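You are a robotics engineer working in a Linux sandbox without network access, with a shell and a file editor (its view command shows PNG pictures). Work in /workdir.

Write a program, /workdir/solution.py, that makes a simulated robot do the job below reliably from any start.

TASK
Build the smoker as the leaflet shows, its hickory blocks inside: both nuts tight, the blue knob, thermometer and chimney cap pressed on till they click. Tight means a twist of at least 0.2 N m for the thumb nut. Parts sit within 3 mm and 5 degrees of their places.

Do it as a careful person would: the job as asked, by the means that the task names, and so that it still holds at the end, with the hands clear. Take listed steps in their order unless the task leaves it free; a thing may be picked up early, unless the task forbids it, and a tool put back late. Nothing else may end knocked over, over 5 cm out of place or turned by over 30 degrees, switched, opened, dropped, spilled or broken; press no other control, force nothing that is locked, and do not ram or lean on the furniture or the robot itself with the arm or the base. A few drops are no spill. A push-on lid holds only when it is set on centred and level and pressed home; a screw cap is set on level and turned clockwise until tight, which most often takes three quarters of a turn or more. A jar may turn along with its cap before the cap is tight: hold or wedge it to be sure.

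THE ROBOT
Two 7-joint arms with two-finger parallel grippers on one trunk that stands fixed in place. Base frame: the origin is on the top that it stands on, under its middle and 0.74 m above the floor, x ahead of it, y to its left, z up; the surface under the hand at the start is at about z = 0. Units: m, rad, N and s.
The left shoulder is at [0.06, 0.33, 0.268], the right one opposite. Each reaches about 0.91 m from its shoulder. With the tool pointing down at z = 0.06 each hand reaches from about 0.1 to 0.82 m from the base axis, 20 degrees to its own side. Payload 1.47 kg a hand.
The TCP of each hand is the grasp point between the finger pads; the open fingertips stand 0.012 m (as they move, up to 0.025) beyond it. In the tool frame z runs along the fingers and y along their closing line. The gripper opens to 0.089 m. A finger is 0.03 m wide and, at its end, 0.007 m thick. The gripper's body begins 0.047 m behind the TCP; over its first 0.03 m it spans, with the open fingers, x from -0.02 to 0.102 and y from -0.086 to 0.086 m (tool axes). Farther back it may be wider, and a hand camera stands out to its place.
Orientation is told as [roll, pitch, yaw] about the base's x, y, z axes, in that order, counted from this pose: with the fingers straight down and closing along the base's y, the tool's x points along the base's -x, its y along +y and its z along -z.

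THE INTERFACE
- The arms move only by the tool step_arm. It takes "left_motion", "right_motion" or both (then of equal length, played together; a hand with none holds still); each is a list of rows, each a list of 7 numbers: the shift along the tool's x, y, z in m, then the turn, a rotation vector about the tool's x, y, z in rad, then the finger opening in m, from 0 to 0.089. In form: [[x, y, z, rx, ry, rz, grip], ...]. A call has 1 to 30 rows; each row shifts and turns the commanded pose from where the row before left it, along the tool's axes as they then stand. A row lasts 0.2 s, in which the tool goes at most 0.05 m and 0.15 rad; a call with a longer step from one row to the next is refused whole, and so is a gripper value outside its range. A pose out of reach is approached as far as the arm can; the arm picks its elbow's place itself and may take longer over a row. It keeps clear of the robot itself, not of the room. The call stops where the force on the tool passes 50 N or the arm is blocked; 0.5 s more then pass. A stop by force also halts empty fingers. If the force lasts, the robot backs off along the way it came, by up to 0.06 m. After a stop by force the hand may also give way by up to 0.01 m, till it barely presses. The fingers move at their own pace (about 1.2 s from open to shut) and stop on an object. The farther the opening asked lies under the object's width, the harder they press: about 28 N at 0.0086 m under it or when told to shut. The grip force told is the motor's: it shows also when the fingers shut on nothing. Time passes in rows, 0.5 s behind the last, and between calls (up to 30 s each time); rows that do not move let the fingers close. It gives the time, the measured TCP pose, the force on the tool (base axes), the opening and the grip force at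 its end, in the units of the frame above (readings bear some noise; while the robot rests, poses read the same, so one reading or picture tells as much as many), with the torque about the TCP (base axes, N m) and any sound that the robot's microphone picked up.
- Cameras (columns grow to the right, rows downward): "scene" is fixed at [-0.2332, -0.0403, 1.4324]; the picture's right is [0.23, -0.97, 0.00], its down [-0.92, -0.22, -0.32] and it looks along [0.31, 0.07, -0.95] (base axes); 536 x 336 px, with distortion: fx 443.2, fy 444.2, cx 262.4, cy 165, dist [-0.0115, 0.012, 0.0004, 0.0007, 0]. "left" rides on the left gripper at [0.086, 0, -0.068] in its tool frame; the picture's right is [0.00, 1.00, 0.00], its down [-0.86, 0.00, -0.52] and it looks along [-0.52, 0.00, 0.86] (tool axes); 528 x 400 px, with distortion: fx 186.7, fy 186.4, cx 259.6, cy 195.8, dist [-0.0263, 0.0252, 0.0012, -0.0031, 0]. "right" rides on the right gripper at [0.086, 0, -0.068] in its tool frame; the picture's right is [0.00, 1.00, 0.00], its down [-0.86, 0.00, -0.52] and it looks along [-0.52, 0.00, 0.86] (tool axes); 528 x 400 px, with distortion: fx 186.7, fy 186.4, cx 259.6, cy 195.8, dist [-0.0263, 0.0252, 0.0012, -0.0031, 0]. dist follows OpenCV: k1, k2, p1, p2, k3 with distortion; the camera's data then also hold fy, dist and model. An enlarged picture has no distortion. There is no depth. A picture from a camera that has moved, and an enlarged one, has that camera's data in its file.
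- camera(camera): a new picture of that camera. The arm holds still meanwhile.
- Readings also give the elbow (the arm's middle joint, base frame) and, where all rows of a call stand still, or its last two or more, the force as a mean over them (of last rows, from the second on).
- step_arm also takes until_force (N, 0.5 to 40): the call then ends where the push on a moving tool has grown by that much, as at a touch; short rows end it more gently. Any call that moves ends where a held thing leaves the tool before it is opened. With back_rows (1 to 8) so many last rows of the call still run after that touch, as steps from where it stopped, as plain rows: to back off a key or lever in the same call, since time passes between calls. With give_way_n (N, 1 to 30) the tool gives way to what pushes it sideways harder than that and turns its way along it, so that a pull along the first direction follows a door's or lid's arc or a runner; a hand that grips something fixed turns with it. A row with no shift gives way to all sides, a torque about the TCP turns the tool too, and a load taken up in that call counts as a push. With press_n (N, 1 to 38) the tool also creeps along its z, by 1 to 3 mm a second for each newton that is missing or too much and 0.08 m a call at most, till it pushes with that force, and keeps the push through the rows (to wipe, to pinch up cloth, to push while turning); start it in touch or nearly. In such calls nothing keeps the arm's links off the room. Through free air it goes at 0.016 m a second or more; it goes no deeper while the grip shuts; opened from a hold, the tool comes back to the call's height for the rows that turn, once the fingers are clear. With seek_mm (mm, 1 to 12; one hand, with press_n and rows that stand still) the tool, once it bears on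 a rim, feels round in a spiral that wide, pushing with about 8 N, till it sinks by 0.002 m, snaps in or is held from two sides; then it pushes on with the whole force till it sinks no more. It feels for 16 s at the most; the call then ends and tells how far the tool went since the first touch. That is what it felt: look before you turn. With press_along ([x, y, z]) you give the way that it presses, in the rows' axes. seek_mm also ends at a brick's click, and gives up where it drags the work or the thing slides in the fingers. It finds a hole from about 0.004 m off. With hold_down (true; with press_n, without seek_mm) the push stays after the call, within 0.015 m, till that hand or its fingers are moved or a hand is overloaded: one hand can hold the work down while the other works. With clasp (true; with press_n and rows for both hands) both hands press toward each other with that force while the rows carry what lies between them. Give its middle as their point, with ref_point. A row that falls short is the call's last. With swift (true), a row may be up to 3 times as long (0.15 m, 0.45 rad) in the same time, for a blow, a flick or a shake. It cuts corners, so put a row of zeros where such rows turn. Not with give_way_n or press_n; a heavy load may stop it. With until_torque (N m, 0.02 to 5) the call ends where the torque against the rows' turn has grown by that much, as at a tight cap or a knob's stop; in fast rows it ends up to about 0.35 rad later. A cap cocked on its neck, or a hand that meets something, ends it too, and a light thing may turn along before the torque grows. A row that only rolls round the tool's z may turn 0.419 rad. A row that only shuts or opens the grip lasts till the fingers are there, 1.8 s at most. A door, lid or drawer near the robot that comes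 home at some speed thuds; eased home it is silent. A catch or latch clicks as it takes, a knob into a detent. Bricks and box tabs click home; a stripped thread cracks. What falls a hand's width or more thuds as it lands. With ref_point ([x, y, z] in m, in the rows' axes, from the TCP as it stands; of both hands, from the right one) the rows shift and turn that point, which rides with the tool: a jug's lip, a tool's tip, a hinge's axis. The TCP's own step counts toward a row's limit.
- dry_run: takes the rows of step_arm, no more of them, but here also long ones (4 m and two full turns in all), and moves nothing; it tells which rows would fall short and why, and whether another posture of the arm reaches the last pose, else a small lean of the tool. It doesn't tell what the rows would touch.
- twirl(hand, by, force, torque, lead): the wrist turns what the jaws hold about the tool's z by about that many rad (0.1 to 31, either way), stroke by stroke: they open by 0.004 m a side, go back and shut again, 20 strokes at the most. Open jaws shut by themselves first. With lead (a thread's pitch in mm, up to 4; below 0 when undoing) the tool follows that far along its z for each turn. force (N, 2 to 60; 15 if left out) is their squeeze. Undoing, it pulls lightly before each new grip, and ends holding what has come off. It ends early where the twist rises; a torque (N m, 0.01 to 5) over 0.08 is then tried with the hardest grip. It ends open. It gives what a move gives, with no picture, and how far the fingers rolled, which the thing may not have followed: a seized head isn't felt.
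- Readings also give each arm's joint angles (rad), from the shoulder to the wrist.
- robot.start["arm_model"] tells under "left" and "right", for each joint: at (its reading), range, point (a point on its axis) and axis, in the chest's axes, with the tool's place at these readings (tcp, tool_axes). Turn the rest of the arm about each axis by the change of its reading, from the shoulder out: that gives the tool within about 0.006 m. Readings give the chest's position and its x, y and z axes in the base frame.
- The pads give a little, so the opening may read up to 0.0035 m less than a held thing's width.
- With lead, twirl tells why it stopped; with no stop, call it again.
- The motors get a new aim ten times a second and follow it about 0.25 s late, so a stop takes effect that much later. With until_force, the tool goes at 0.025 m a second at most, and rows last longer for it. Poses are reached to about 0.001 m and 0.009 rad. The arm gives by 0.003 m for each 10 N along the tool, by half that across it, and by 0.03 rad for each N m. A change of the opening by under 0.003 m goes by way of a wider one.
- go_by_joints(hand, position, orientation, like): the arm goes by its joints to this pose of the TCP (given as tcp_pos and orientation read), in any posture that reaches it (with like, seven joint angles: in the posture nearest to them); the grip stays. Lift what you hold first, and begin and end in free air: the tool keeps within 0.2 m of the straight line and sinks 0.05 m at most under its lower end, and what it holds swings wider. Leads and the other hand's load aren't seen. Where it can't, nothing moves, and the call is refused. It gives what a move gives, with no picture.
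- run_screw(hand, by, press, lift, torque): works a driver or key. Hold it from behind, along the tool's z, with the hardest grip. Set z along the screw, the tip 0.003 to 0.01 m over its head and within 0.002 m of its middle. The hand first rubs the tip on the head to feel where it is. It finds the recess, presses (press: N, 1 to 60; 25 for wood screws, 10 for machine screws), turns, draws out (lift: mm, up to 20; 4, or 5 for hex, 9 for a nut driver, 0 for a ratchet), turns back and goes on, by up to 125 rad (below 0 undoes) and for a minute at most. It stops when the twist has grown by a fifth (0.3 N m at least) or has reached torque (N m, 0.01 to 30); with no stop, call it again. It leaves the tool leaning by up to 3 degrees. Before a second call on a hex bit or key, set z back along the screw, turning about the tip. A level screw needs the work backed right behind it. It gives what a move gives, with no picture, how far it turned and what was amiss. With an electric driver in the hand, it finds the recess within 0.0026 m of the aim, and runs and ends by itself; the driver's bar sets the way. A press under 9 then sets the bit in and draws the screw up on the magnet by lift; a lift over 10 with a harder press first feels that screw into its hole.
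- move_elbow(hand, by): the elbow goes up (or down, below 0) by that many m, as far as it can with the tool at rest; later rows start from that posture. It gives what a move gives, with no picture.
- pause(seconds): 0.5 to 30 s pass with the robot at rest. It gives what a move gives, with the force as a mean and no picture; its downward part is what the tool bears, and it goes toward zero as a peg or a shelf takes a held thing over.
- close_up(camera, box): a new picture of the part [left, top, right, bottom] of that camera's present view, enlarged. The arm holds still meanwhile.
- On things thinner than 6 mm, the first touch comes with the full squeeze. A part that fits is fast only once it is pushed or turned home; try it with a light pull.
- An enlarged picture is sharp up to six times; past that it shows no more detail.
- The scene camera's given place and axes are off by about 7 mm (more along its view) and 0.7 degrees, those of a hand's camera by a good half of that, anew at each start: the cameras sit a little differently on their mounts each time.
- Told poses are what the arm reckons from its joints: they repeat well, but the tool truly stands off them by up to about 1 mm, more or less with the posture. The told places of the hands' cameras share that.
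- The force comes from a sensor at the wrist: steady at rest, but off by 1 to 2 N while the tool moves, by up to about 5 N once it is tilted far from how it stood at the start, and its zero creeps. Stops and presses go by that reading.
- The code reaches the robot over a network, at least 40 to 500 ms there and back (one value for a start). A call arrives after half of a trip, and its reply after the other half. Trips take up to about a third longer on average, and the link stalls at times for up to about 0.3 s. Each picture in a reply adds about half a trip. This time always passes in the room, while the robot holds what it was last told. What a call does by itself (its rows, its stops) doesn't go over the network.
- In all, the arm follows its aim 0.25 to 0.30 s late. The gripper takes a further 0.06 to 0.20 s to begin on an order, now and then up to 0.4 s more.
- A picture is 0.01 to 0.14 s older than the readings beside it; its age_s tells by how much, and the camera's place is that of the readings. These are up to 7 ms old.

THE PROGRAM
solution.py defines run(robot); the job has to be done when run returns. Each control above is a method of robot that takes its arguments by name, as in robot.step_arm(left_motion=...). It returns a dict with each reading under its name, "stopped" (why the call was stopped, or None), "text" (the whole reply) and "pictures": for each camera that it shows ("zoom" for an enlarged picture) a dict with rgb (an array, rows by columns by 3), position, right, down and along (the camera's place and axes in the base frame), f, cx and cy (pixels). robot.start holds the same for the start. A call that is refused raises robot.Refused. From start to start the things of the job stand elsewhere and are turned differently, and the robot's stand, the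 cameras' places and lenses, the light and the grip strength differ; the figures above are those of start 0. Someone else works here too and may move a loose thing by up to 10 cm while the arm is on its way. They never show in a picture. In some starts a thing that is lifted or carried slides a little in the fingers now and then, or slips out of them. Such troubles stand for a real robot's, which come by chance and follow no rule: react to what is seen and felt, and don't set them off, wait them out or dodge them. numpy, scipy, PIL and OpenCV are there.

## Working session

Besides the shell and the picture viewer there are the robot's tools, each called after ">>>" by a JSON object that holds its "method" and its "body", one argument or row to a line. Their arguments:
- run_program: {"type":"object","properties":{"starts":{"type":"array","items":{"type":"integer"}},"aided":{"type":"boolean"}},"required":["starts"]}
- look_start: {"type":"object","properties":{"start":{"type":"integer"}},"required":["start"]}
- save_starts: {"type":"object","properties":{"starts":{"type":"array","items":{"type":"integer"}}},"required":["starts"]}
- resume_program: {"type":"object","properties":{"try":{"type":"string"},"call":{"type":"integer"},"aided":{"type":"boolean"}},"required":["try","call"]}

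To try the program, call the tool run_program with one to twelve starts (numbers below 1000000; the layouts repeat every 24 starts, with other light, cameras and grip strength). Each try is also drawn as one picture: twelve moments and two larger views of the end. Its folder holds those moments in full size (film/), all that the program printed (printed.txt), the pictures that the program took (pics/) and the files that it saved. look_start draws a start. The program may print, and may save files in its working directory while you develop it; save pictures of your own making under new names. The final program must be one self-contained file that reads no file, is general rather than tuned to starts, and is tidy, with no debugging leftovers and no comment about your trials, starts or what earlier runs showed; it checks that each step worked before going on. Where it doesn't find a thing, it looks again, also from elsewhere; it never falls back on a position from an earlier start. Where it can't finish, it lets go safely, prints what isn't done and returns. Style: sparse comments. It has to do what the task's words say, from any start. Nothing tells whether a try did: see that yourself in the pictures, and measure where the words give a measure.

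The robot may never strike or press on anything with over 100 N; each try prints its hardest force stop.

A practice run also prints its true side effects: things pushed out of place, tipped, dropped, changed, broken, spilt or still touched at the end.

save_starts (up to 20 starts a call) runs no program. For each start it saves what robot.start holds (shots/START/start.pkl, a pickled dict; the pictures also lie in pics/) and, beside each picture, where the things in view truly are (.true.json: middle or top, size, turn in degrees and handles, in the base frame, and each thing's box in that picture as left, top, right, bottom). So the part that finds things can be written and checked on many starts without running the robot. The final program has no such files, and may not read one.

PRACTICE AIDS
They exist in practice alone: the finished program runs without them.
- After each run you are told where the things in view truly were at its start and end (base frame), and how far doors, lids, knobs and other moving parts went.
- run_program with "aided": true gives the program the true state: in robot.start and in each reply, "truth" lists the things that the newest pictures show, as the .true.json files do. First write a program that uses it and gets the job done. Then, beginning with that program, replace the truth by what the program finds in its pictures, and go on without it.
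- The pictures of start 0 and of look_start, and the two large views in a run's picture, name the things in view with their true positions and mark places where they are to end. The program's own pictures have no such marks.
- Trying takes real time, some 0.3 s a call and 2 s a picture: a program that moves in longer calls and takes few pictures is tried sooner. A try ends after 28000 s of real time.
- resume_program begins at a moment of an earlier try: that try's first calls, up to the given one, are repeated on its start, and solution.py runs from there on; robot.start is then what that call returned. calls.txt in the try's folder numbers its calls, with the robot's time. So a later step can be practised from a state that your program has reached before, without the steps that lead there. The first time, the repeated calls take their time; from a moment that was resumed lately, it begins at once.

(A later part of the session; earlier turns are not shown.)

```bash
cd /workdir && cat src/f_arm.py src/g_table.py
```

```text
# ---------------------------------------------------------------- the arms

MOUNT = twist([0.0865, 0, -0.068, -0.4255, -0.4255, 1.5285])
PILLAR = Shape().barrel(128, 0, 12).barrel(96, 0, 320).solid(70, 60, 0, 45, x=-75)
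MAST = (Shape().barrel(120, 0, 1500), pose(x=-0.075))


def tip_depth(width):
    return np.sqrt(0.055 ** 2 - (width / 2 - 0.008) ** 2) - 0.0294


@lru_cache(maxsize=None)
def gripper(width_mm):
    """The gripper's shape in the tool frame, and points on it."""
    s, tip, half = Shape(), tip_depth(width_mm * MM) / MM, width_mm / 2
    for side in (-1, 1):
        for across, thick, start, end in ((31, 7.5, 0, 40), (16, 14, 8, 40), (30, 20, 40, 55), (30, 36, 50, 65),
                                          (30, 53, 60, 85)):
            s.solid(across, thick, tip - end, tip - start, y=side * (half + thick / 2))
    s.solid(50, 104, -100, -47, x=5).solid(76, 104, -190, -100).solid(25, 34, -122, -82, x=-45)
    camera = Shape().solid(38, 32, -100, -62, x=91).solid(35, 32, -125, -90, x=55)
    return s, np.vstack([s.skin(), camera.skin()])


class Chain:
    """An arm's kinematics."""

    def __init__(self, model, chest):
        self.rest, self.limits = np.array(model["at"]), np.array(model["range"]).T
        self.points = apply(chest, model["point"])
        axes = np.array(model["axis"]) @ chest[:3, :3].T
        self.axes = axes / norm(axes)[:, None]
        self.tool = chest @ twist([*model["tcp"], *Rotation.from_matrix(np.transpose(model["tool_axes"])).as_rotvec()])
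        self.shoulder = self.points[0]

    def forward(self, q):
        """The tool's pose, and the points and axes of the joints."""
        T, points, axes = np.eye(4), [], []
        for point, axis, angle in zip(self.points, self.axes, q - self.rest):
            points.append(apply(T, point))
            axes.append(T[:3, :3] @ axis)
            turn = twist([0, 0, 0, *(axis * angle)])
            turn[:3, 3] = point - turn[:3, :3] @ point
            T = T @ turn
        return T @ self.tool, np.array(points), np.array(axes)

    def solve(self, T):
        """The posture that reaches this pose with the elbow straight up, or None."""
        wrist = apply(T, [0, 0, -0.25]) - self.shoulder
        bearing, sense = np.arctan2(wrist[1], wrist[0]), self.axes[0, 2]
        if norm(wrist) > 0.74:
            return None
        q = np.array([sense * bearing, 0, 0, 2, 0, 1.2, wrap(sense * (bearing - yaw_of(T)))])
        for _ in range(25):
            now, points, axes = self.forward(q)
            error = np.r_[T[:3, 3] - now[:3, 3], cv2.Rodrigues(T[:3, :3] @ now[:3, :3].T)[0].ravel()]
            if norm(error) < 2e-4:
                q[6] = wrap(q[6])
                return q if self.room(q) > 0.03 else None
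            J = np.delete(np.c_[np.cross(axes, now[:3, 3] - points), axes].T, 2, 1)
            step = np.linalg.solve(J.T @ J + 1e-5 * np.eye(6), J.T @ error)
            q += np.insert(step, 2, 0) / max(1, 2 * abs(step).max())
        return None

    def eased(self, T):
        """The pose moved to where the hand has room to turn: at half reach, and not far round to the side."""
        bearing = np.arctan2(*(T[:2, 3] - self.shoulder[:2])[::-1])
        easy = np.clip(bearing, -1.0, 1.0)
        return pose(*self.shoulder[:2], 0, easy) @ pose(0.36, yaw=-bearing) @ pose(*-T[:2, 3]) @ T

    def room(self, q):
        """How far (rad) the posture is from the joints' limits and from the stretched arm."""
        return min((q - self.limits[0]).min(), (self.limits[1] - q).min(), (q[3] - 0.55) / 2)

    def bones(self, q):
        """Points along the arm, from near the elbow to the fingers and the camera."""
        T, points, _ = self.forward(q)
        stops = [(points[1] + points[3]) / 2, points[3], points[5], points[6], T[:3, 3], apply(T, MOUNT[:3, 3])]
        return np.vstack([np.linspace(a, b, 5) for a, b in zip(stops, stops[1:])])

    def underside(self, q):
        """Points under and ahead of the forearm and the wrist."""
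        bones = self.bones(q)[7:15]
        return np.vstack([bones + [0, 0, -0.06], bones + [0.05, 0, -0.035]])


class Arm:
    def __init__(self, robot, side):
        self.robot, self.side, self.outward = robot, side, 1 if side == "left" else -1
        chest = pose(*robot.start["chest position"])
        chest[:3, :3] = np.transpose(robot.start["chest axes"])
        self.chain = Chain(robot.start["arm_model"][side], chest)
        self.lens = robot.start["pictures"][side]
        self.heard = ""
        self.read(robot.start)
        self.aim, self.opening = self.T, WIDEST
        self.shift, self.correction, self.mount, self.wood = np.eye(4), np.eye(4), MOUNT, None
        self.sittings, self.setbacks = [], []
        self.calibrated = False
        self.load = self.carry = self.hold = self.first_sight = None

    def read(self, reply):
        self.T = pose(*reply[self.side + "_tcp_pos"])
        self.T[:3, :3] = Rotation.from_euler("xyz", reply[self.side + "_orientation"]).as_matrix() @ DOWN[:3, :3]
        self.q = np.array(reply[self.side + "_joint angles"])
        self.width = reply[self.side + "_grip_width"]
        self.force = np.array(reply[self.side + "_contact_force"])
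        self.stopped, self.text = reply["stopped"], reply["text"]
        self.heard += " ".join(line for line in self.text.splitlines() if line.startswith("heard"))

    def holds(self):
        width = self.carry.grip.width
        return max(width - 3.7 * MM, 1.2 * MM) < self.width < width + 2.5 * MM

    def load_pose(self):
        return self.T @ self.hold

    def rows(self, moves, **options):
        rows = [[*map(float, move), float(self.opening)] for move in moves]
        self.read(self.robot.step_arm(**{self.side + "_motion": rows}, **options))

    def glide(self, T, pace=0.025, **options):
        """Goes straight to a pose; tells whether it got there."""
        whole = untwist(inv(self.aim) @ T)
        n = min(int(max(norm(whole[:3]) / pace, norm(whole[3:]) / 0.1)) + 1, 30)
        self.rows([np.r_[whole[:3] @ twist(whole * k / n)[:3, :3], whole[3:]] / n for k in range(n)], **options)
        if self.stopped:
            gone = apply(inv(self.aim), self.T[:3, 3]) @ whole[:3] / (whole[:3] @ whole[:3] + 1e-12)
            T = self.aim @ twist(whole * gone) if "until_force" in options else self.T
        self.aim = T
        return not self.stopped

    def hop(self, T):
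        posture = self.chain.solve(T)
        if posture is None:
            raise Trouble("a pose is out of reach")
        angles = Rotation.from_matrix((T @ DOWN)[:3, :3]).as_euler("xyz")
        try:
            self.read(self.robot.go_by_joints(hand=self.side, position=T[:3, 3].tolist(), orientation=angles.tolist(),
                                              like=posture.tolist()))
        except self.robot.Refused as refusal:
            log_refusal(self, T, refusal)  #D
            raise Trouble(f"the {self.side} arm found no way") from refusal
        self.aim = self.T if self.stopped else T
        return not self.stopped

    def fingers(self, opening):
        self.opening = opening
        self.rows(np.zeros((2, 6)))

    def correct_camera(self, correction):
        """Takes on a correction of the camera's pose, and ties that pose to the tool's readings."""
        levers = np.vstack([np.c_[-np.eye(2), tool[:2, :3]] for tool, _ in self.sittings])
        offsets = np.concatenate([(camera - tool @ MOUNT)[:2, 3] for tool, camera in self.sittings])
        self.shift = pose(*np.linalg.lstsq(levers[:, :4], offsets, rcond=None)[0][:2])
        told = np.mean([untwist(inv(tool) @ self.shift @ camera) for tool, camera in self.sittings], 0)
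        self.correction, self.mount, self.calibrated = correction, twist(told) @ correction, True

    def view(self, box, blinds):
        picture = self.robot.close_up(camera=self.side, box=[int(edge) for edge in box])["pictures"]["zoom"]
        axes = Rotation.from_matrix(np.c_[picture["right"], picture["down"], picture["along"]])
        T = self.shift @ twist([*picture["position"], *axes.as_rotvec()]) @ self.correction
        if self.calibrated:
            self.T = T @ inv(self.mount)
        else:
            self.sittings.append((self.T, T))
        return View(picture, T, [(gripper(round(self.width / MM))[0], self.T), *blinds], self.wood)

    def view_of(self, points, blinds, margin=8 * MM):
        """An enlarged picture of these points."""
        lens, size = self.lens, np.array(self.lens["rgb"].shape[1::-1])
        seen = apply(inv(self.T @ self.mount), points)
        depth = np.maximum(seen[:, 2:], 0.02)
        uv, rim = seen[:, :2] / depth * lens["f"] + [lens["cx"], lens["cy"]], margin * lens["f"] / depth
        low, high = np.clip((uv - rim).min(0), 0, size), np.clip((uv + rim).max(0), 0, size)
        half = size / 2 * max(((high - low) / size).max(), 0.17)
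        middle = np.clip((low + high) / 2, half, size - half)
        return self.view([*(middle - half), *(middle + half)], blinds)


# ---------------------------------------------------------------- what stands where

class Table:
    """The parts, the robot's own pillars, and hills that stand in for everything that is not bare table."""

    LOW, HIGH, CELL = np.array([-0.12, -0.96]), np.array([0.78, 0.96]), 6 * MM

    def __init__(self, arms):
        self.fixtures = [MAST] + [(PILLAR, pose(*arm.chain.shoulder[:2])) for arm in arms]
        self.loose, self.smoker = [], []
        self.spots = self.LOW + (np.moveaxis(np.indices(np.rint((self.HIGH - self.LOW) / self.CELL).astype(int)), 0, -1)
                                 + 0.5) * self.CELL
        self.hills = np.where(self.spots[..., 0] > 0.62, 0.3, 0.1)
        self.elbow_room = np.zeros(self.hills.shape)

    def solids(self, but=None):
        return [(thing.shape, thing.T) for thing in self.loose + self.smoker if thing is not but]

    def whole(self, base):
        """The shape of the smoker as far as it is built, in the frame of one of its parts."""
        whole = Shape()
        for part in self.smoker:
            whole.add(part.shape, apply(inv(base.T), part.T[:3, 3]))
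        return whole

    def move_smoker(self, move):
        for part in self.smoker:
            part.T = move @ part.T

    def missing(self):
        known = [thing.kind for thing in self.loose + self.smoker]
        return [kind for kind in KIT if known.count(kind) < kind.count]

    def enter(self, sightings):
        """Takes in the surest sightings of missing parts."""
        for score, new in sorted(sightings, key=lambda sighting: -sighting[0]):
            taken = any(old.covers(new) or new.covers(old) for old in self.loose + self.smoker)
            if score > 0.8 and new.kind in self.missing() and not taken:
                (self.smoker if new.kind is FIREBOX else self.loose).append(new)

    def map_out(self, views):
        points = np.c_[self.spots.reshape(-1, 2), np.zeros(self.hills.size)]
        bare = np.zeros(len(points), bool)
        for view in views:
            tones = view.tones(view.project(points)[0].reshape(*self.hills.shape, 2)).reshape(-1, 3)
            bare |= view.shows(points) & (norm((tones - view.wood)[:, 1:]) < 0.1)
        for shape, T in self.solids() + self.fixtures:
            bare |= shape.gaps(apply(inv(T), points)) < 12 * MM
        patches, _ = ndimage.label(ndimage.median_filter(bare.reshape(self.hills.shape), 5))
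        bare = patches == np.argmax(np.bincount(patches.ravel())[1:]) + 1
        depth = ndimage.distance_transform_edt(~bare) * self.CELL
        self.hills = np.where(bare, 0, np.minimum(0.05 + 2 * depth, 0.3))
        self.elbow_room = ndimage.distance_transform_edt(bare) * self.CELL

    def over_hills(self, points):
        cells = np.clip(((points[:, :2] - self.LOW) / self.CELL).astype(int), 0, np.array(self.hills.shape) - 1)
        hills = self.hills[tuple(cells.T)]
        return np.where(hills > 0, points[:, 2] - hills, 1)

    def gaps(self, points, but=None, enough=0.05):
        """Each point's distance from the parts, and from the margin that the robot keeps around itself."""
        gaps = np.full(len(points), enough)
        for solids, margin in ((self.solids(but), 0), (self.fixtures, 0.015)):
            for shape, T in solids:
                near = norm(points[:, :2] - T[:2, 3]) < shape.reach() + enough + margin
                near &= points[:, 2] < T[2, 3] + shape.top() + enough + margin
                if near.any():
                    gaps[near] = np.minimum(gaps[near], shape.gaps(apply(inv(T), points[near])) - margin)
        return gaps

    def free_spots(self, thing):
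        spots = self.spots[::5, ::5][self.elbow_room[::5, ::5] > thing.kind.radius + 0.02]
        room = thing.kind.radius + 0.025
        return spots[self.gaps(np.c_[spots, np.zeros(len(spots))], thing, room) >= room]


class Carry:
    """Who takes a part how, from which of its like poses to which."""

    def __init__(self, arm, grip, lean):
        self.arm, self.grip, self.lean, self.tool = arm, grip, lean, grip.tool(lean)
        self.cost = grip.cost + abs(lean) * 3 + lean ** 2 * 12
        self.source = self.target = None

    def strain(self, table, thing, T):
        """How awkward it is to have the hand on the part at this pose."""
        tool, chain = T @ self.tool, self.arm.chain
        q = chain.solve(tool)
        if q is None or chain.solve(backed(raised(tool, 0.03), 0.07)) is None:
            return np.inf
        points = apply(tool, gripper(round(self.grip.open / MM))[1])
        other_shoulder = chain.shoulder[:2] * [1, -1]
        room = min(norm(points[points[:, 2] > 0.11, :2] - other_shoulder).min(initial=1) - 0.125,
                   norm(chain.bones(q)[:15, :2] - other_shoulder).min() - 0.175)
        if room < 0:
            return np.inf
        gap = table.gaps(points, thing, 12 * MM).min() / MM
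        into_hills = -table.over_hills(np.vstack([points, chain.underside(q)])).min()
        setbacks = sum(8 - 6 * min(norm(untwist(inv(failed) @ tool)[3:]), 1)
                       for failed in self.arm.setbacks if apart(failed, tool) < 0.07)
        return (setbacks + (12 - gap) ** 2 / 30 + 8 * max(1.5 - gap, 0) + np.clip(into_hills / 0.01, 0, 20)
                + 8 * max(0.25 - chain.room(q), 0) + 30 * max(0.07 - room, 0) + 0.1 * abs(q[6]))

    def easiest(self, table, thing, T, turns=None):
        return min(((self.strain(table, thing, T @ turn), T @ turn) for turn in turns or thing.kind.turns),
                   key=lambda option: option[0])


def plan(table, arms, thing, seat, upright):
    """The easiest carry to the seat, or else to a free spot from which the seat can be reached; and which it is."""
    picks, places, best = [], [], (np.inf, None)
    for lean in np.radians([0, 10, -10, 20, -20, 30, -30, 40, -40, 50, -50]):
        for carry in (Carry(arm, grip, lean) for arm in arms for grip in thing.kind.grips):
            if carry.cost > best[0]:
                continue
            pick, carry.source = carry.easiest(table, thing, thing.T)
            place, carry.target = (np.inf, None) if upright and lean else carry.easiest(table, thing, seat)
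            picks.append((carry.cost + pick, carry))
            places.append((carry.cost + place, carry))
            best = min(best, (carry.cost + pick + place, carry), key=lambda option: option[0])
    (pick, first), (place, second) = (min(options, key=lambda option: option[0]) for options in (picks, places))
    if pick + place + 4 < best[0]:
        turns = [pose(yaw=yaw) for yaw in np.arange(12) * PI / 6]
        spots = sorted(table.free_spots(thing), key=lambda spot: 0.3 * norm(spot - thing.T[:2, 3]) + sum(
            abs(norm(spot - carry.arm.chain.shoulder[:2]) - 0.4) for carry in (first, second)))
        for spot in spots[:12]:
            down, T = first.easiest(table, thing, pose(*spot), turns)
            if down + second.easiest(table, thing, T)[0] < 3:
                first.target = T
                return first, False
    if best[0] > 60:
        raise Trouble(f"no hand can get at the {thing.kind.name}")
    return best[1], True
```

```bash
cd /workdir && cat src/h_job.py
```

```text
# ---------------------------------------------------------------- the job

# Camera stations: x, y towards the arm's own side, and the lean that turns the view forward.
NEAR_STATIONS = [(0.5, 0.08, 0.26), (0.22, 0.08, 0), (0.38, 0.04, 0), (0.38, 0.24, 0), (0.5, 0.27, 0.26),
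                 (0.5, 0.45, 0.26), (0.36, 0.45, 0)]
FAR_STATIONS = [(0.18, 0.62, 0), (0.36, 0.7, 0), (0.48, 0.8, 0.26), (0.5, 0.63, 0.26)]
KIT_SPREAD = 0.55
FREE_SPREAD = 0.85
TALLEST = 0.08


class Job:
    def __init__(self, robot):
        self.robot = robot
        self.arms = [Arm(robot, "right"), Arm(robot, "left")]
        self.table = Table(self.arms)

    # ---- moving about

    def route(self, arm, goal):
        """The lowest way over everything: poses to go through by the joints, and the postures on the way."""
        chain, points = arm.chain, gripper(round(arm.width / MM))[1][::3]
        if arm.load:
            points = np.vstack([points, apply(arm.hold, arm.load.shape.skin()[::3])])
        best = (np.inf, None, None)
        for level in np.arange(max(min(arm.aim[2, 3], goal[2, 3]), TALLEST + points[:, 2].max()), 0.39, 0.025):
            a, b = (backed(T, max(level - T[2, 3], 0) / -T[2, 2]) for T in (arm.aim, goal))
            poses = [a, chain.eased(a), chain.eased(b), b]
            postures = [chain.solve(T) for T in poses]
            if level <= arm.aim[2, 3]:
                postures[0] = arm.q
            for chosen in ((0, 3), (0, 1, 3), (0, 2, 3), (0, 1, 2, 3)):
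                stops = [postures[k] for k in chosen]
                if any(q is None for q in stops):
                    continue
                path = np.vstack([np.linspace(p, q, 3 + int(norm(q - p) / 0.2)) for p, q in zip(stops, stops[1:])])
                swept = np.vstack([np.vstack([apply(chain.forward(q)[0], points), chain.underside(q)]) for q in path])
                room = np.minimum(self.table.gaps(swept, arm.load, 0.03) / 0.03, 1 + self.table.over_hills(swept) / 0.06)
                crowding = ((1 - room.reshape(len(path), -1).min(1)) ** 3).sum()
                if crowding + level + 0.07 * len(chosen) < best[0]:
                    best = crowding + level + 0.07 * len(chosen), [poses[k] for k in chosen], path
                    worst = room.min()  #D
                if crowding < 0.07:
                    break
            if best[0] < level + 0.165:
                break
        if best[1] is None:
            raise Trouble("a pose is out of reach")
        if worst < 0.4: log("route room", worst, best[0], len(best[1]))  #D
        return best[1:]

    def make_way(self, idle, bones):
        def room(q):
            return norm(idle.chain.bones(q)[:, None] - bones).min()

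        if room(idle.q) > 0.22:
            return
        limit = max([0.5] + [idle.outward * thing.T[1, 3] + FREE_SPREAD for thing in self.table.smoker[:1]])
        rests = []
        for bearing in np.radians([0, 18, 36, 54, 72, 90]):
            for radius in (0.4, 0.3, 0.48):
                T = pose(*idle.chain.shoulder[:2], 0.32, idle.outward * bearing) @ pose(radius, yaw=PI) @ DOWN
                camera = apply(T, MOUNT[:3, 3])
                if camera[0] < 0.56 and idle.outward * camera[1] < limit:
                    rests.append((min(room(idle.chain.solve(T)), 0.27) - 0.01 * bearing, T))
        gain, T = max(rests, key=lambda rest: rest[0])
        log("make way", idle.side, room(idle.q), gain, T[:3, 3])  #D
        if gain > room(idle.q):
            self.travel(idle, T, ask=False)

    def travel(self, arm, goal, ask=True):
        arm.setbacks.append(goal)
        poses, path = self.route(arm, goal)
        if poses[0][2, 3] > arm.aim[2, 3] + MM:
            self.went(arm, arm.glide(poses[0]))
        if ask:
            self.make_way(self.arms[arm is self.arms[0]], np.vstack([arm.chain.bones(q) for q in path[1:]]))
        for T in poses[1:]:
            self.went(arm, arm.hop(T))
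        if goal[2, 3] < arm.aim[2, 3] - MM:
            self.went(arm, arm.glide(goal))
        arm.setbacks.pop()

    def went(self, arm, arrived=True):
        if arm.load and not arm.holds():
            raise Trouble(f"the {arm.load.kind.name} slipped out of the fingers")
        if not arrived:
            raise Trouble(f"the {arm.side} arm was stopped: {arm.stopped}")

    def clear_of_all(self, arm, T, points, room):
        """The pose raised until these points of the tool have that much room."""
        for _ in range(30):
            if self.table.gaps(apply(T, points), arm.load, room).min() >= room:
                break
            T = raised(T, 5 * MM)
        return T

    # ---- finding the parts

    def glance(self, arm, stations, height=0.38):
        views = []
        for x, y, lean in stations:
            T = pose(x, y * arm.outward, height, PI) @ twist([0, 0, 0, 0, lean, 0]) @ DOWN @ pose(*-MOUNT[:3, 3])
            try:
                self.travel(arm, T)
            except Trouble:
                log("no station", arm.side, x, y)  #D
                continue
            views.append(arm.view([108, 0, 412, 230], self.table.fixtures))
        return views

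    def by_the_kit(self, arm, stations):
        middle = [thing.T[1, 3] for thing in self.table.smoker[:1]]
        return [s for s in stations if any(abs(s[1] * arm.outward - y) < KIT_SPREAD for y in middle)]

    def search(self, views, kinds, low=(-0.07, -0.9), high=(0.7, 0.9)):
        chart = Chart(views, low, high)
        sightings = [sighting for kind in kinds for sighting in chart.sightings(kind)]
        self.table.enter(sightings)
        log_search(self, sightings)  #D

    def calibrate(self, arm, survey):
        """Finds how the arm's camera truly sits, from pictures of a large part taken all round."""
        shoulder = arm.chain.shoulder[:2]
        for thing in sorted(self.table.smoker + self.table.loose, key=lambda thing: (
                abs(norm(thing.T[:2, 3] - shoulder) - 0.4) + 0.1 * (thing.kind is not FIREBOX))):
            bearing = np.arctan2(*(thing.T[:2, 3] - shoulder)[::-1])
            views, points = [], apply(thing.T, thing.shape.points)
            for turn, aside, z in ((-2.3, 0.06, 0.22), (-0.8, -0.03, 0.13), (0.8, 0.06, 0.22), (2.3, -0.03, 0.13)):
                try:
                    self.travel(arm, pose(*thing.T[:2, 3], z, bearing + turn + PI) @ pose(0, aside) @ DOWN)
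                except Trouble:
                    continue
                views.append(arm.view_of(points, self.table.fixtures, 15 * MM))
            if len(views) < 3:
                continue
            distant = [copy(view) for view in survey if view.shows(points).mean() > 0.8]
            correction, T = calibrate(thing.shape, thing.T, views + distant)
            log("calibration", arm.side, thing.kind.name, untwist(correction) / MM, untwist(T) / MM, np.array([support(thing.shape, T, [view]) for view in views]))  #D
            if min(support(thing.shape, T, [view]) for view in views) > 0.38:
                arm.correct_camera(correction)
                for view in survey:
                    view.T = arm.shift @ view.T @ correction
                return

    def explore(self):
        views = {}
        for arm in self.arms:
            views[arm] = self.glance(arm, NEAR_STATIONS)
            arm.wood = wood_tone(views[arm])
            for view in views[arm]:
                view.wood = arm.wood
        self.search(sum(views.values(), []), [FIREBOX, BODY, LID, DRIP_PAN, WOOD_PAN])
        for arm in self.arms:
            views[arm] += self.glance(arm, self.by_the_kit(arm, FAR_STATIONS))
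            self.calibrate(arm, views[arm])
        self.table.loose, self.table.smoker = [], []
        self.search(sum(views.values(), []), KIT)
        self.table.map_out(sum(views.values(), []))
        log_explored(self, sum(views.values(), []))  #D
        for aside in (0.06, -0.05):
            if self.table.missing():
                self.search_anew(aside)

    def search_anew(self, aside):
        views = []
        for arm in self.arms:
            stations = [(x - aside / 2, y - abs(aside), lean) for x, y, lean in NEAR_STATIONS] + FAR_STATIONS
            views += self.glance(arm, self.by_the_kit(arm, stations) or stations[:3], 0.35)
        self.search(views, self.table.missing())

    def views_around(self, T):
        """Pictures of the table around a place, first by the arm that is better placed."""
        x, y = T[:2, 3]
        for arm in sorted(self.arms, key=lambda arm: abs(norm(T[:2, 3] - arm.chain.shoulder[:2]) - 0.3)):
            stations = [(min(x + dx, 0.5), (y + dy) * arm.outward, 0.26 * (x + dx > 0.5))
                        for dx, dy in ((0.14, -0.07), (0.04, 0), (0.14, 0.07))]
            views = self.glance(arm, self.by_the_kit(arm, stations), 0.35)
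            log_views(views)  #D
            yield views

    def search_near(self, thing):
        """Looks for a loose part around the place where it was last."""
        self.table.loose.remove(thing)
        for views in self.views_around(thing.T):
            self.search(views, [thing.kind], thing.T[:2, 3] - 0.25, thing.T[:2, 3] + 0.25)
            if thing.kind not in self.table.missing():
                return
        self.search_anew(0.03)

    def search_smoker(self, base):
        """Looks for the whole smoker around the place where it was last."""
        top = [part for part in self.table.smoker if part.kind in (FIREBOX, BODY, LID)][-1]
        whole = self.table.whole(top)
        for views in self.views_around(top.T):
            found = Chart(views, top.T[:2, 3] - 0.25, top.T[:2, 3] + 0.25, top.T[2, 3]).candidates(top.kind, 4)
            found = [T @ pose(yaw=PI * (T[:2, 0] @ top.T[:2, 0] < 0)) for _, T in found]
            found = [settle(whole, slide(whole, T, views, 5 * MM, 0.03), views, LYING) for T in found]
            T = max(found, key=lambda T: support(whole, T, views))
            log("smoker search", untwist(inv(top.T) @ T) / MM, support(whole, T, views), support(top.shape, T, views))  #D
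            if support(top.shape, T, views) > 0.42:
                return self.table.move_smoker(T @ inv(top.T))

    def measure(self, arm, thing, freedom, reach=8 * MM):
        """The part's pose in a new picture, and how well the picture bears it out."""
        shape, others = thing.shape, self.table.solids(thing)
        views = [arm.view_of(apply(thing.T, shape.points), self.table.fixtures + others, reach + 4 * MM)]
        T = slide(shape, thing.T, views, reach, 0.05 * bool(thing.kind.period))
        T = settle(shape, T, views, freedom * thing.kind.telling, blurs=BLURS)
        log_fit("measure", thing, T, views)  #D
        return T, support(shape, T, views), views

    def measure_smoker(self, arm, base):
        """Finds the smoker as a whole in a new picture, and then this part of it."""
        whole = self.table.whole(base)
        blinds = self.table.fixtures + [(thing.shape, thing.T) for thing in self.table.loose]
        views = [arm.view_of(apply(base.T, base.shape.points), blinds, max(0.085 - base.kind.radius, 0.01))]
        fits = []
        for reach in (0, 25 * MM):
            T = slide(whole, base.T, views, reach, 0.15) if reach else base.T
            T = settle(whole, slide(whole, T, views, 8 * MM, 0.05), views, STACKED, blurs=(1, 0.5))
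            T = settle(base.shape, T, views, STACKED * base.kind.telling, [(whole, T)], (0.5, 0.25, 0.15))
            fits.append((support(base.shape, T, views, [(whole, T)]), T))
            if fits[0][0] > 0.55:
                break
        borne, T = max(fits, key=lambda fit: fit[0])
        log_fit("smoker", base, T, views, borne, support(whole, T, views))  #D
        if borne < 0.4:
            raise Trouble("the smoker is not where it was")
        self.table.move_smoker(T @ inv(base.T))

    def measure_load(self, arm):
        """Finds how the part sits in the fingers, in which it may have slid or swung."""
        thing, shape = arm.load, arm.load.shape
        views = [arm.view_of(apply(arm.load_pose(), shape.points), self.table.solids(thing))]
        expected = thing.T = arm.load_pose()
        pads = arm.hold[[0, 2, 1], :3]
        level = np.array([MM, MM, 0, 0, 0, 0.05]) * thing.kind.telling
        loose = level + np.r_[MM, MM, 2 * MM, 0.1 * (abs(pads[2]) > 0.7) + [0.01, 0.01, 0] * np.array(thing.kind is BODY)]
        T, sight = (settle(shape, expected, views, freedom, blurs=BLURS) for freedom in (level, loose))
        if arm.first_sight is None:
            arm.first_sight = inv(T) @ sight
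        else:
            slid = slide(shape, slide(shape, expected, views, 14 * MM, 0.25, axes=pads), views, 4 * MM, 0.08, axes=pads)
            slid = settle(shape, slid, views, loose, blurs=BLURS)
            if support(shape, slid, views) > support(shape, sight, views) + 0.05:
                sight = slid
            change = untwist(inv(expected @ arm.first_sight) @ sight)
            if norm(change[:3]) > 1.8 * MM or norm(change[3:]) * thing.kind.radius > 1.8 * MM:
                T = sight @ inv(arm.first_sight)
                log("SLID", change / MM)  #D
        log_fit("load", thing, T, views, support(shape, sight, views), untwist(inv(expected) @ sight) / MM, "y", (inv(arm.T) @ T)[1, 3] / MM)  #D
        if support(shape, sight, views) < 0.4:
            raise Trouble(f"the {thing.kind.name} does not sit right in the fingers")
        thing.T, arm.hold = T, inv(arm.T) @ T

    # ---- handling the parts

    def grasp(self, carry, thing):
        arm = carry.arm
        self.went(arm, arm.glide(thing.T @ carry.tool, until_force=8))
        arm.fingers(0)
        log("gripped", arm.width / MM, arm.force)  #D
        if not arm.holds():
            raise Trouble(f"the fingers missed the {thing.kind.name}")
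        arm.load, arm.hold, arm.first_sight = thing, inv(arm.T) @ thing.T, None
        try:
            self.measure_load(arm)
        except Trouble:
            arm.load = None
            raise

    def pick(self, carry, thing):
        arm, thing.T = carry.arm, carry.source
        arm.carry = carry
        self.travel(arm, backed(thing.T @ carry.tool, 0.07))
        arm.fingers(carry.grip.open)
        T, borne, views = self.measure(arm, thing, LYING)
        if borne - 0.1 * min(off_colour(thing.kind, T, views), 3) < 0.42:
            raise Trouble(f"the {thing.kind.name} is not where it was")
        thing.T = T
        self.went(arm, arm.glide(backed(T @ carry.tool, 0.045)))
        self.grasp(carry, thing)
        self.went(arm, arm.glide(raised(arm.aim, 0.03), pace=0.015))

    def hover(self, arm, goal):
        """Brings the load over its goal so that the camera sees both; gives the height from which to lower it."""
        points = np.vstack([gripper(round(arm.width / MM))[1], apply(arm.hold, arm.load.shape.skin())])
        above = self.clear_of_all(arm, raised(goal @ inv(arm.hold), 0.025), points, 0.02)
        back = 0.04 * (arm.load.kind is LID)
        self.travel(arm, above @ pose(-1.5 * back, 0, -back))
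        self.measure_load(arm)
        return above[2, 3]

    def lower(self, arm, goal, force=5, beyond=5 * MM, pace=2.5 * MM):
        """Lowers the load till it bears; gives its height over the goal."""
        arm.glide(raised(goal @ inv(arm.hold), -beyond), pace, until_force=force)
        log("touch", force, untwist(inv(goal) @ arm.load_pose()) / MM, arm.force, said(arm))  #D
        self.went(arm)
        return arm.load_pose()[2, 3] - goal[2, 3]

    def insert(self, arm, goal, step):
        """Lowers the load into its seat, feeling for the way in if it bears on a rim; tells whether it is in."""
        for attempt in range(3):
            if self.lower(arm, goal) < step.caught:
                return True
            self.measure_load(arm)
            off = untwist(inv(goal) @ arm.load_pose())
            if off[2] < step.caught or "snap" in arm.heard:
                return True
            if attempt == 2 or step.kind.radius > 0.05 or norm(off[:2]) > 2.5 * MM and not attempt:
                return False
            arm.rows(np.zeros((5, 6)), press_n=8, seek_mm=3, press_along=(-arm.T[2, :3]).tolist())
            log("seek", untwist(inv(goal) @ arm.load_pose()) / MM, arm.force, said(arm))  #D
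            self.went(arm)
            arm.aim = arm.T
            if arm.load_pose()[2, 3] - goal[2, 3] > off[2] - 1.5 * MM:
                return False
            goal = at_height(arm.load_pose(), goal[2, 3])

    def click(self, arm, goal):
        for force in (8, 16, 26):
            if "snap" not in arm.heard:
                self.lower(arm, at_height(arm.aim @ arm.hold, goal[2, 3]), force, (3 + force / 3) * MM, 5 * MM)
        arm.glide(at_height(arm.aim, (goal @ inv(arm.hold))[2, 3]))
        return "snap" in arm.heard

    def tighten(self, arm):
        """Runs the nut down its stud; tells whether it is tight."""
        centred = pose(*arm.load_pose()[:3, 3], yaw_of(arm.load_pose())) @ arm.carry.tool @ pose(0, -arm.hold[1, 3])
        if norm(untwist(inv(centred) @ arm.T) * [1, 1, 0.5, 0.04, 0.04, 0]) > 1.5 * MM:
            log("recentre", untwist(inv(centred) @ arm.T) / MM)  #D
            arm.fingers(arm.carry.grip.open)
            arm.glide(centred)
        for _ in range(4):
            arm.read(self.robot.twirl(hand=arm.side, by=15, torque=TIGHT, lead=PITCH))
            log("twirl", arm.T[:3, 3] / MM, arm.force, said(arm))  #D
            if "stopped" in arm.text:
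                break
        arm.aim = arm.T
        return "torque asked for" in arm.text

    def release(self, arm):
        arm.load.T, arm.load = arm.load_pose(), None
        arm.fingers(arm.carry.grip.open)
        self.went(arm, arm.glide(raised(arm.aim, 0.07)))

    def fit(self, carry, thing, base, step):
        """Seats the held part, makes it fast and looks whether it sits right."""
        arm, place = carry.arm, inv(base.T) @ carry.target
        for _ in range(4):
            height = self.hover(arm, base.T @ place)
            self.measure_smoker(arm, base)
            goal, arm.heard = base.T @ place, ""
            self.went(arm, arm.glide(at_height(goal @ inv(arm.hold), height)))
            if self.insert(arm, goal, step) and (step.fastening != "click" or self.click(arm, goal)):
                fast = step.fastening != "thread" or self.tighten(arm)
                self.release(arm)
                thing.T = goal
                thing.T, borne, _ = self.measure(arm, thing, SEATED, 3 * MM)
                off = untwist(inv(goal) @ thing.T)
                if fast and borne > 0.5 and norm(off[:3]) < 3.5 * MM and norm(off[3:]) * thing.kind.radius < 3.5 * MM:
                    return
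                log("NOT SEATED")  #D
                if step.fastening:
                    return
                self.grasp(carry, thing)
            self.went(arm, arm.glide(at_height(arm.aim, height), pace=0.01))
        raise Trouble(f"the {thing.kind.name} does not go into its place")

    def set_down(self, arm, goal):
        thing = arm.load
        height = self.hover(arm, goal)
        self.went(arm, arm.glide(at_height(goal @ inv(arm.hold), height)))
        self.lower(arm, goal)
        self.release(arm)
        thing.T = goal

    def unload(self, arm):
        """Frees the hand; what it still holds goes back to where it was taken."""
        if arm.load and arm.holds():
            try:
                self.travel(arm, raised(arm.carry.source @ inv(arm.hold), 0.05))
                self.lower(arm, arm.carry.source)
            except Trouble as trouble:
                print(trouble)
                if arm.holds():
                    arm.glide(at_height(arm.aim, 0), until_force=5)
        if arm.load:
            arm.load.T, arm.load = pose(*arm.load_pose()[:2, 3], 0, yaw_of(arm.load_pose())), None
        arm.fingers(arm.carry.grip.open)
        arm.glide(backed(arm.aim, 0.07))

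    def mount(self, step):
        base = next(thing for thing in self.table.smoker if thing.kind is step.base)
        for _ in range(7):
            things = [thing for thing in self.table.loose if thing.kind is step.kind]
            if not things:
                raise Trouble(f"no {step.kind.name} was found")
            thing = min(things, key=lambda thing: apart(thing.T, base.T))
            carry, direct = plan(self.table, [arm for arm in self.arms if arm.calibrated], thing, base.T @ step.seat,
                                 step.fastening == "thread")
            log_plan(self, thing, carry, direct)  #D
            try:
                self.pick(carry, thing)
                if not direct:
                    self.set_down(carry.arm, carry.target)
                    continue
                self.fit(carry, thing, base, step)
            except Trouble as trouble:
                print(trouble)
                log("TROUBLE", trouble, said(carry.arm), carry.arm.T[:3, 3] / MM)  #D
                self.unload(carry.arm)
                if "smoker" in str(trouble):
                    self.search_smoker(base)
                self.search_near(thing)
                continue
            thing.T = base.T @ step.seat
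            self.table.loose.remove(thing)
            self.table.smoker.append(thing)
            return
        raise Trouble(f"the {step.kind.name} could not be fitted")


def run(robot):
    job = Job(robot)
    job = start_hook(job)  #D
    job.explore()
    for step in STEPS[len(job.table.smoker) - 1:]:
        step_hook(job)  #D
        job.mount(step)
```

```bash
cd /workdir && cat dev/hooks.py dev/build.sh dev/ed.py dev/env.py dev/lg; cat dev/opt.txt
```

```text
import pickle, time, os, re
from PIL import Image
np.set_printoptions(suppress=True, linewidth=250, precision=2)
DEV = dict(n=0, calls=0, t=0.0, t0=time.time(), job=None)
OPT = eval(open('/workdir/dev/opt.txt').read())
def log(*a):
    print('[%d %.0f %.0f]' % (DEV['calls'], DEV['t'], time.time() - DEV['t0']), *[np.round(x, 1) if isinstance(x, np.ndarray) and abs(x).max(initial=0) > 2 else round(float(x), 3) if isinstance(x, (float, np.floating)) else x for x in a], file=open('log.txt', 'a'))
def said(arm):
    return [l.replace("the force on the tool changed by as much as was asked; the commanded pose now lies on the row's line, as far along as the tool got", 'F') for l in arm.text.split('\n') if l and not l.startswith(('left', 'right', 'chest', 'time', 'head pan'))]
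class Counting:
    def __init__(s, r): s.r = r; s.start = r.start; s.Refused = r.Refused
    def __getattr__(s, n):
        def f(**k):
            DEV['calls'] += 1
            r = getattr(s.r, n)(**k); DEV['t'] = r.get('time_s', DEV['t'])
            if n in ('step_arm', 'go_by_joints') and (re.search('thud|crack|slid|left the', r['text']) or r['stopped'] and not ('until_force' in k or 'press_n' in k)): log('NOTE', [l for l in r['text'].split('\n') if l and not l.startswith(('left', 'right', 'chest', 'time', 'head pan'))])
            return r
        return f
def overlay(v, items, scale=1):
    im = v.rgb.copy()
    for shape, T in items:
        for t in trace([v], shape, T, 0.001):
            uv = v.project(apply(T, t.points))[0]; n = t.matches(T, 0.00035)[1]
            for q, k in zip(uv, n): cv2.circle(im, (int(q[0] * 16), int(q[1] * 16)), 16, (0, 255, 0) if k > 0.4 else (255, 0, 255), -1, cv2.LINE_AA, 4)
    return im
def pack(v): return dict(rgb=v.rgb, f=v.f, centre=v.centre, T=v.T, wood=v.wood, blinds=[(s.boxes, s.drums, T) for s, T in v.blinds])
def log_views(views):
    DEV['n'] += 1
    pickle.dump([pack(v) for v in views], open('views%03d.pkl' % DEV['n'], 'wb'))
    if views: Image.fromarray(np.hstack([v.rgb for v in views])).save('views%03d.jpg' % DEV['n'], quality=90)
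def log_refusal(arm, T, refusal):
    log('REFUSED', arm.side, refusal, 'from', untwist(arm.T @ DOWN) / MM, 'to', untwist(T @ DOWN) / MM, [a.q.round(2).tolist() for a in DEV['job'].arms], arm.chain.solve(T).round(2).tolist())
def log_fit(tag, thing, T, views, *more):
    DEV['n'] += 1; name = 'fit%03d_%s_%s' % (DEV['n'], tag, thing.kind.name.replace(' ', '_'))
    log(' ', name, untwist(inv(thing.T) @ T) / MM, 'sup', support(thing.shape, T, views), *(more or ('col', off_colour(thing.kind, T, views))))
    Image.fromarray(overlay(views[-1], [(thing.shape, T)])).save(name + '.jpg', quality=90)
    pickle.dump(dict(views=[pack(v) for v in views], T0=thing.T, T=T, kind=thing.kind.name, arms=[(a.side, a.T, a.width, a.hold if a.load else None) for a in DEV['job'].arms]), open(name + '.pkl', 'wb'))
def log_search(job, sightings):
    things = job.table.loose + job.table.smoker
    log('search', ' '.join('%s %.2f' % (t.kind.name, s) for s, t in sightings if t in things), '| rest', ' '.join('%s %.2f' % (t.kind.name, s) for s, t in sorted(sightings, key=lambda x: -x[0]) if t not in things and s > 0.7 and not any(o.covers(t) or t.covers(o) for o in things)), '| missing', [k.name for k in job.table.missing()])
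def log_explored(job, views):
    pickle.dump([pack(v) for v in views], open('survey.pkl', 'wb'))
def log_plan(job, thing, c, direct):
    log('PLAN', thing.kind.name, thing.T[:2, 3].round(3).tolist(), c.arm.side, 'lean', round(np.degrees(c.lean)), 'w', c.grip.width, 'direct' if direct else 'RELAY', c.strain(job.table, thing, c.source), c.strain(job.table, thing, c.target))
def step_hook(job):
    t = job.table; n = len(t.smoker) - 1
    pickle.dump(dict(calls=DEV['calls'], loose=[(x.kind.name, x.T) for x in t.loose], smoker=[(x.kind.name, x.T) for x in t.smoker], hills=t.hills, room=t.elbow_room,
                     arms=[{k: getattr(a, k) for k in ('aim', 'opening', 'shift', 'correction', 'mount', 'wood', 'calibrated')} for a in job.arms]), open('state%02d.pkl' % n, 'wb'))
    log('STEP', n)
    if n >= OPT.get('stop', 99): raise SystemExit
def start_hook(job):
    DEV['job'] = job
    job.robot = Counting(job.robot)
    for a in job.arms: a.robot = job.robot
    if job.robot.start.get('time_s', 1) > 0.5:
        s = pickle.load(open(OPT['state'], 'rb')); K = {k.name: k for k in KIT}; t = job.table
        t.loose = [Thing(K[n], T) for n, T in s['loose']]; t.smoker = [Thing(K[n], T) for n, T in s['smoker']]; t.hills, t.elbow_room = s['hills'], s['room']
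        for a, d in zip(job.arms, s['arms']): a.__dict__.update(d)
        job.explore = lambda: None; DEV['calls'] += s['calls'] + 1
    return job
plain_run = run
def run(robot):
    if robot.start.get('time_s', 1) > 0.5:
        first = pickle.load(open(os.path.dirname(OPT['state']) + '/first.pkl', 'rb'))
        robot.start = {**robot.pause(seconds=0.5), 'arm_model': first['arm_model'], 'pictures': first['pictures']}
    pickle.dump({k: robot.start[k] for k in ('arm_model', 'pictures')}, open('first.pkl', 'wb'))
    try: plain_run(robot)
    except SystemExit: pass
    except Exception:
        import traceback; log('CRASH', traceback.format_exc()); print('crashed')
#!/bin/bash
# build.sh [final]
cd /workdir
if [ "$1" = final ]; then cat src/*.py | grep -v '#D$' > solution.py; else cat src/*.py dev/hooks.py > solution.py; fi
python3 -c "import ast;ast.parse(open('solution.py').read())" && wc -l solution.py
def sub(f,a,b):
    import glob
    f=glob.glob('/workdir/src/'+f+'*')[0] if len(f)==1 else f
    s=open(f).read(); assert s.count(a)==1,(f,a,s.count(a)); open(f,'w').write(s.replace(a,b))
def between(f,a,b,new):
    import glob
    f=glob.glob('/workdir/src/'+f+'*')[0] if len(f)==1 else f
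    s=open(f).read(); assert s.count(a)==1,(f,a,s.count(a)); i=s.index(a); j=s.index(b,i+1) if b else len(s); open(f,'w').write(s[:i]+new+s[j:])
import glob,sys,pickle,time
from PIL import Image
for _f in sorted(glob.glob('/workdir/src/*.py'))+['/workdir/dev/hooks.py']: exec(compile(open(_f).read(),_f,'exec'))
_g=open('/workdir/dev/geo.py').read()
exec(_g[_g.index('def joint'):])
def unpack(d):
    bl=[]
    for b,dr,T in d['blinds']:
        s=Shape(); s.boxes,s.drums=b,dr; bl.append((s,T))
    return View(dict(rgb=d['rgb'],f=d['f'][0],fy=d['f'][1],cx=d['centre'][0]+.5,cy=d['centre'][1]+.5),d['T'],bl,d['wood'])
KINDS={k.name:k for k in KIT}
def tile(rows,f='/tmp/o.png'):
    rows=[np.hstack(r) for r in rows if len(r)]; w=max(r.shape[1] for r in rows)
    Image.fromarray(np.vstack([np.pad(r,((0,0),(0,w-r.shape[1]),(0,0))) for r in rows])).save(f)
#!/bin/bash
# lg run from to [width]
sed -n "/STEP $2\$/,/STEP $3\$/p" /workdir/runs/$1/log.txt | cut -d']' -f2- | sed 's/  */ /g; s/stopped in row [0-9]* (\(left\|right\) hand)//' | sed "s/'head pan[^']*',* *//" | cut -c1-${4:-150} | grep -v 'make way'
{'state':'/workdir/runs/014_start0/state00.pkl'}
```

```bash
cd /workdir && ls dev start0/pics; ls runs | tr '\n' ' '; ls runs/001*; du -sh runs; df -h . | tail -1; cat dev/calbed.py
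```

```text
dev:
__pycache__
build.sh
cal.pkl
cal0.pkl
cal0_cam.pkl
cal0_tool.pkl
calbed.py
ed.py
env.py
geo.py
hooks.py
lg
lib0.py
lib1.py
off.py
opt.txt
probe.py
refit.py
sh.py
sheet.py
src_017
tomo.py

start0/pics:
000_left.json
000_left.png
000_right.json
000_right.png
000_scene.json
000_scene.png
003_start0 004_start0 005_start0 006_start0 007_start0 008_start24 008_start25 008_start26 009_start26 010_start27 010_start28 010_start29 010_start30 010_start31 010_start32 010_start33 010_start34 010_start35 010_start36 010_start37 011_start38 011_start39 011_start40 011_start41 011_start42 011_start43 011_start44 011_start45 011_start46 011_start47 012_start0 013_start0 014_start0 015_start0 016_start0 016_start2 016_start5 017_start2 017_start5 018_start48 018_start49 018_start51 018_start52 018_start53 018_start54 2.0G	runs
/dev/vda        252G  3.5G   78G   5% /
exec(open('/workdir/dev/env.py').read())
def load(run):
    st=pickle.load(open(f'/workdir/runs/{run}/state00.pkl','rb'))
    L=[l for l in open(f'/workdir/runs/{run}/log.txt') if 'calibration' in l]
    calls=[l.split()[0] for l in open(f'/workdir/runs/{run}/calls.txt') if 'close_up' in l]
    fs=sorted(glob.glob(f'/workdir/runs/{run}/pics/*_zoom.json'))
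    out={0:([],[]),1:([],[])}
    sv=[unpack(d) for d in pickle.load(open(f'/workdir/runs/{run}/survey.pkl','rb'))]
    ends={l.split()[4]:int(l[1:].split()[0]) for l in L}
    names={l.split()[4]:' '.join(l.split('[')[1].split()[5:]) for l in L}
    owners=[(int(l.split()[4]=='left'),j) for j,l in enumerate(L) for _ in l.split('[')[-1].split(']')[0].split()]; last={k:j for k,j in owners}
    for f in fs:
        n=int(f.split('/')[-1][:3])
        if not owners: break
        p={k:(np.array(v) if isinstance(v,list) else v) for k,v in json.load(open(f)).items()}; p['rgb']=np.array(Image.open(f[:-4]+'png').convert('RGB'))
        T=twist([*p['position'],*Rotation.from_matrix(np.c_[p['right'],p['down'],p['along']]).as_rotvec()])
        v=View(p,T,[(gripper(89)[0],T@inv(MOUNT))]+sv[0].blinds[1:])
        m=[s for s in sv if s.rgb.shape==v.rgb.shape and (s.rgb==v.rgb).all()]
        if m:
            k=int(np.argmin([abs(a['shift']@T@a['correction']-m[0].T).max() for a in st['arms']])); out[k][0].append(v)
        else:
            k,j=owners.pop(0)
            if last[k]==j: out[k][1].append(v)
    things={n:T for n,T in st['smoker']+st['loose']}
    return [(out[k][0],out[k][1][-4:],names[s],st['arms'][k]) for k,s in enumerate(('right','left'))],things,st
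if __name__=='__main__':
  for run in sorted(glob.glob('/workdir/runs/018*')):
    run=run.split('/')[-1]; arms,things,st=load(run)
    for survey,views,name,a in arms:
        shape=KINDS[name].shape; T0=things[name]; pts=apply(T0,shape.points)
        for dz in (-7,0,7):
            vs=[copy(v) for v in views]; dist=[copy(v) for v in survey if v.shows(pts).mean()>.8]
            pre=inv(MOUNT)@pose(z=dz*MM)@MOUNT
            for v in vs+dist: v.T=v.T@pre
            t=time.time(); c,T=calibrate(shape,T0,vs+dist)
            print(run[-2:],name,dz,(untwist(pre@c)/MM).round(1),np.array([support(shape,T,[v]) for v in vs]),len(dist),round(time.time()-t,1))ls: cannot access 'runs/001*': No such file or directory
```

View /workdir/start0/pics/000_scene.png

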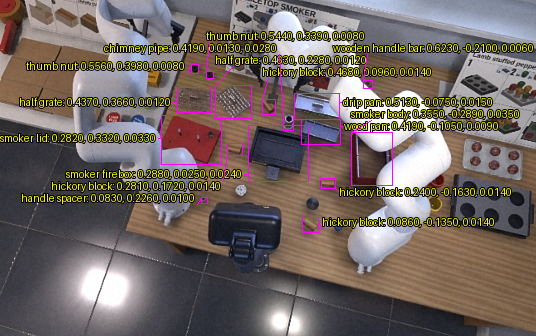

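```bash
cd /workdir && ls; ls runs/003_start0 runs/003_start0/pics | head -60; ls old* 2>/dev/null | head; ls runs/018_start48/pics | head -30; cat dev/sh.py
```

```text
dev
lst.py
pics
runs
shots
solution.py
src
start0
t.py
runs/003_start0:
pics

runs/003_start0/pics:
000_left.json
000_left.png
000_right.json
000_right.png
000_scene.json
000_scene.png
000_left.json
000_left.png
000_right.json
000_right.png
000_scene.json
000_scene.png
002_zoom.json
002_zoom.png
005_zoom.json
005_zoom.png
007_zoom.json
007_zoom.png
010_zoom.json
010_zoom.png
012_zoom.json
012_zoom.png
015_zoom.json
015_zoom.png
017_zoom.json
017_zoom.png
020_zoom.json
020_zoom.png
022_zoom.json
022_zoom.png
024_zoom.json
024_zoom.png
027_zoom.json
027_zoom.png
029_zoom.json
029_zoom.png
import sys,glob,numpy as np,cv2
from PIL import Image
# sh.py scale cols patterns...
sc=float(sys.argv[1]); cols=int(sys.argv[2]); ims=[]
for pat in sys.argv[3:]:
    for f in sorted(glob.glob(pat)):
        im=cv2.resize(np.array(Image.open(f).convert('RGB')),(int(528*sc),int(400*sc)),interpolation=cv2.INTER_AREA)
        cv2.putText(im,f.split('start')[-1][:-4],(3,12),0,.4,(255,255,0)); ims.append(im)
ims+=[ims[0]*0]*(-len(ims)%cols)
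Image.fromarray(np.vstack([np.hstack(ims[i:i+cols]) for i in range(0,len(ims),cols)])).save('/tmp/o.png')
```

```bash
cd /workdir; ls pics | head -50
```

```text
leaf.png
s0.png
sc0.png
sc1.png
sc2.png
sc3.png
t.png
t2.png
```

```bash
cd /workdir && python3 dev/sh.py 0.5 6 'runs/018_start48/pics/0[0-4]*_zoom.png'
```

```text
(no output)
```

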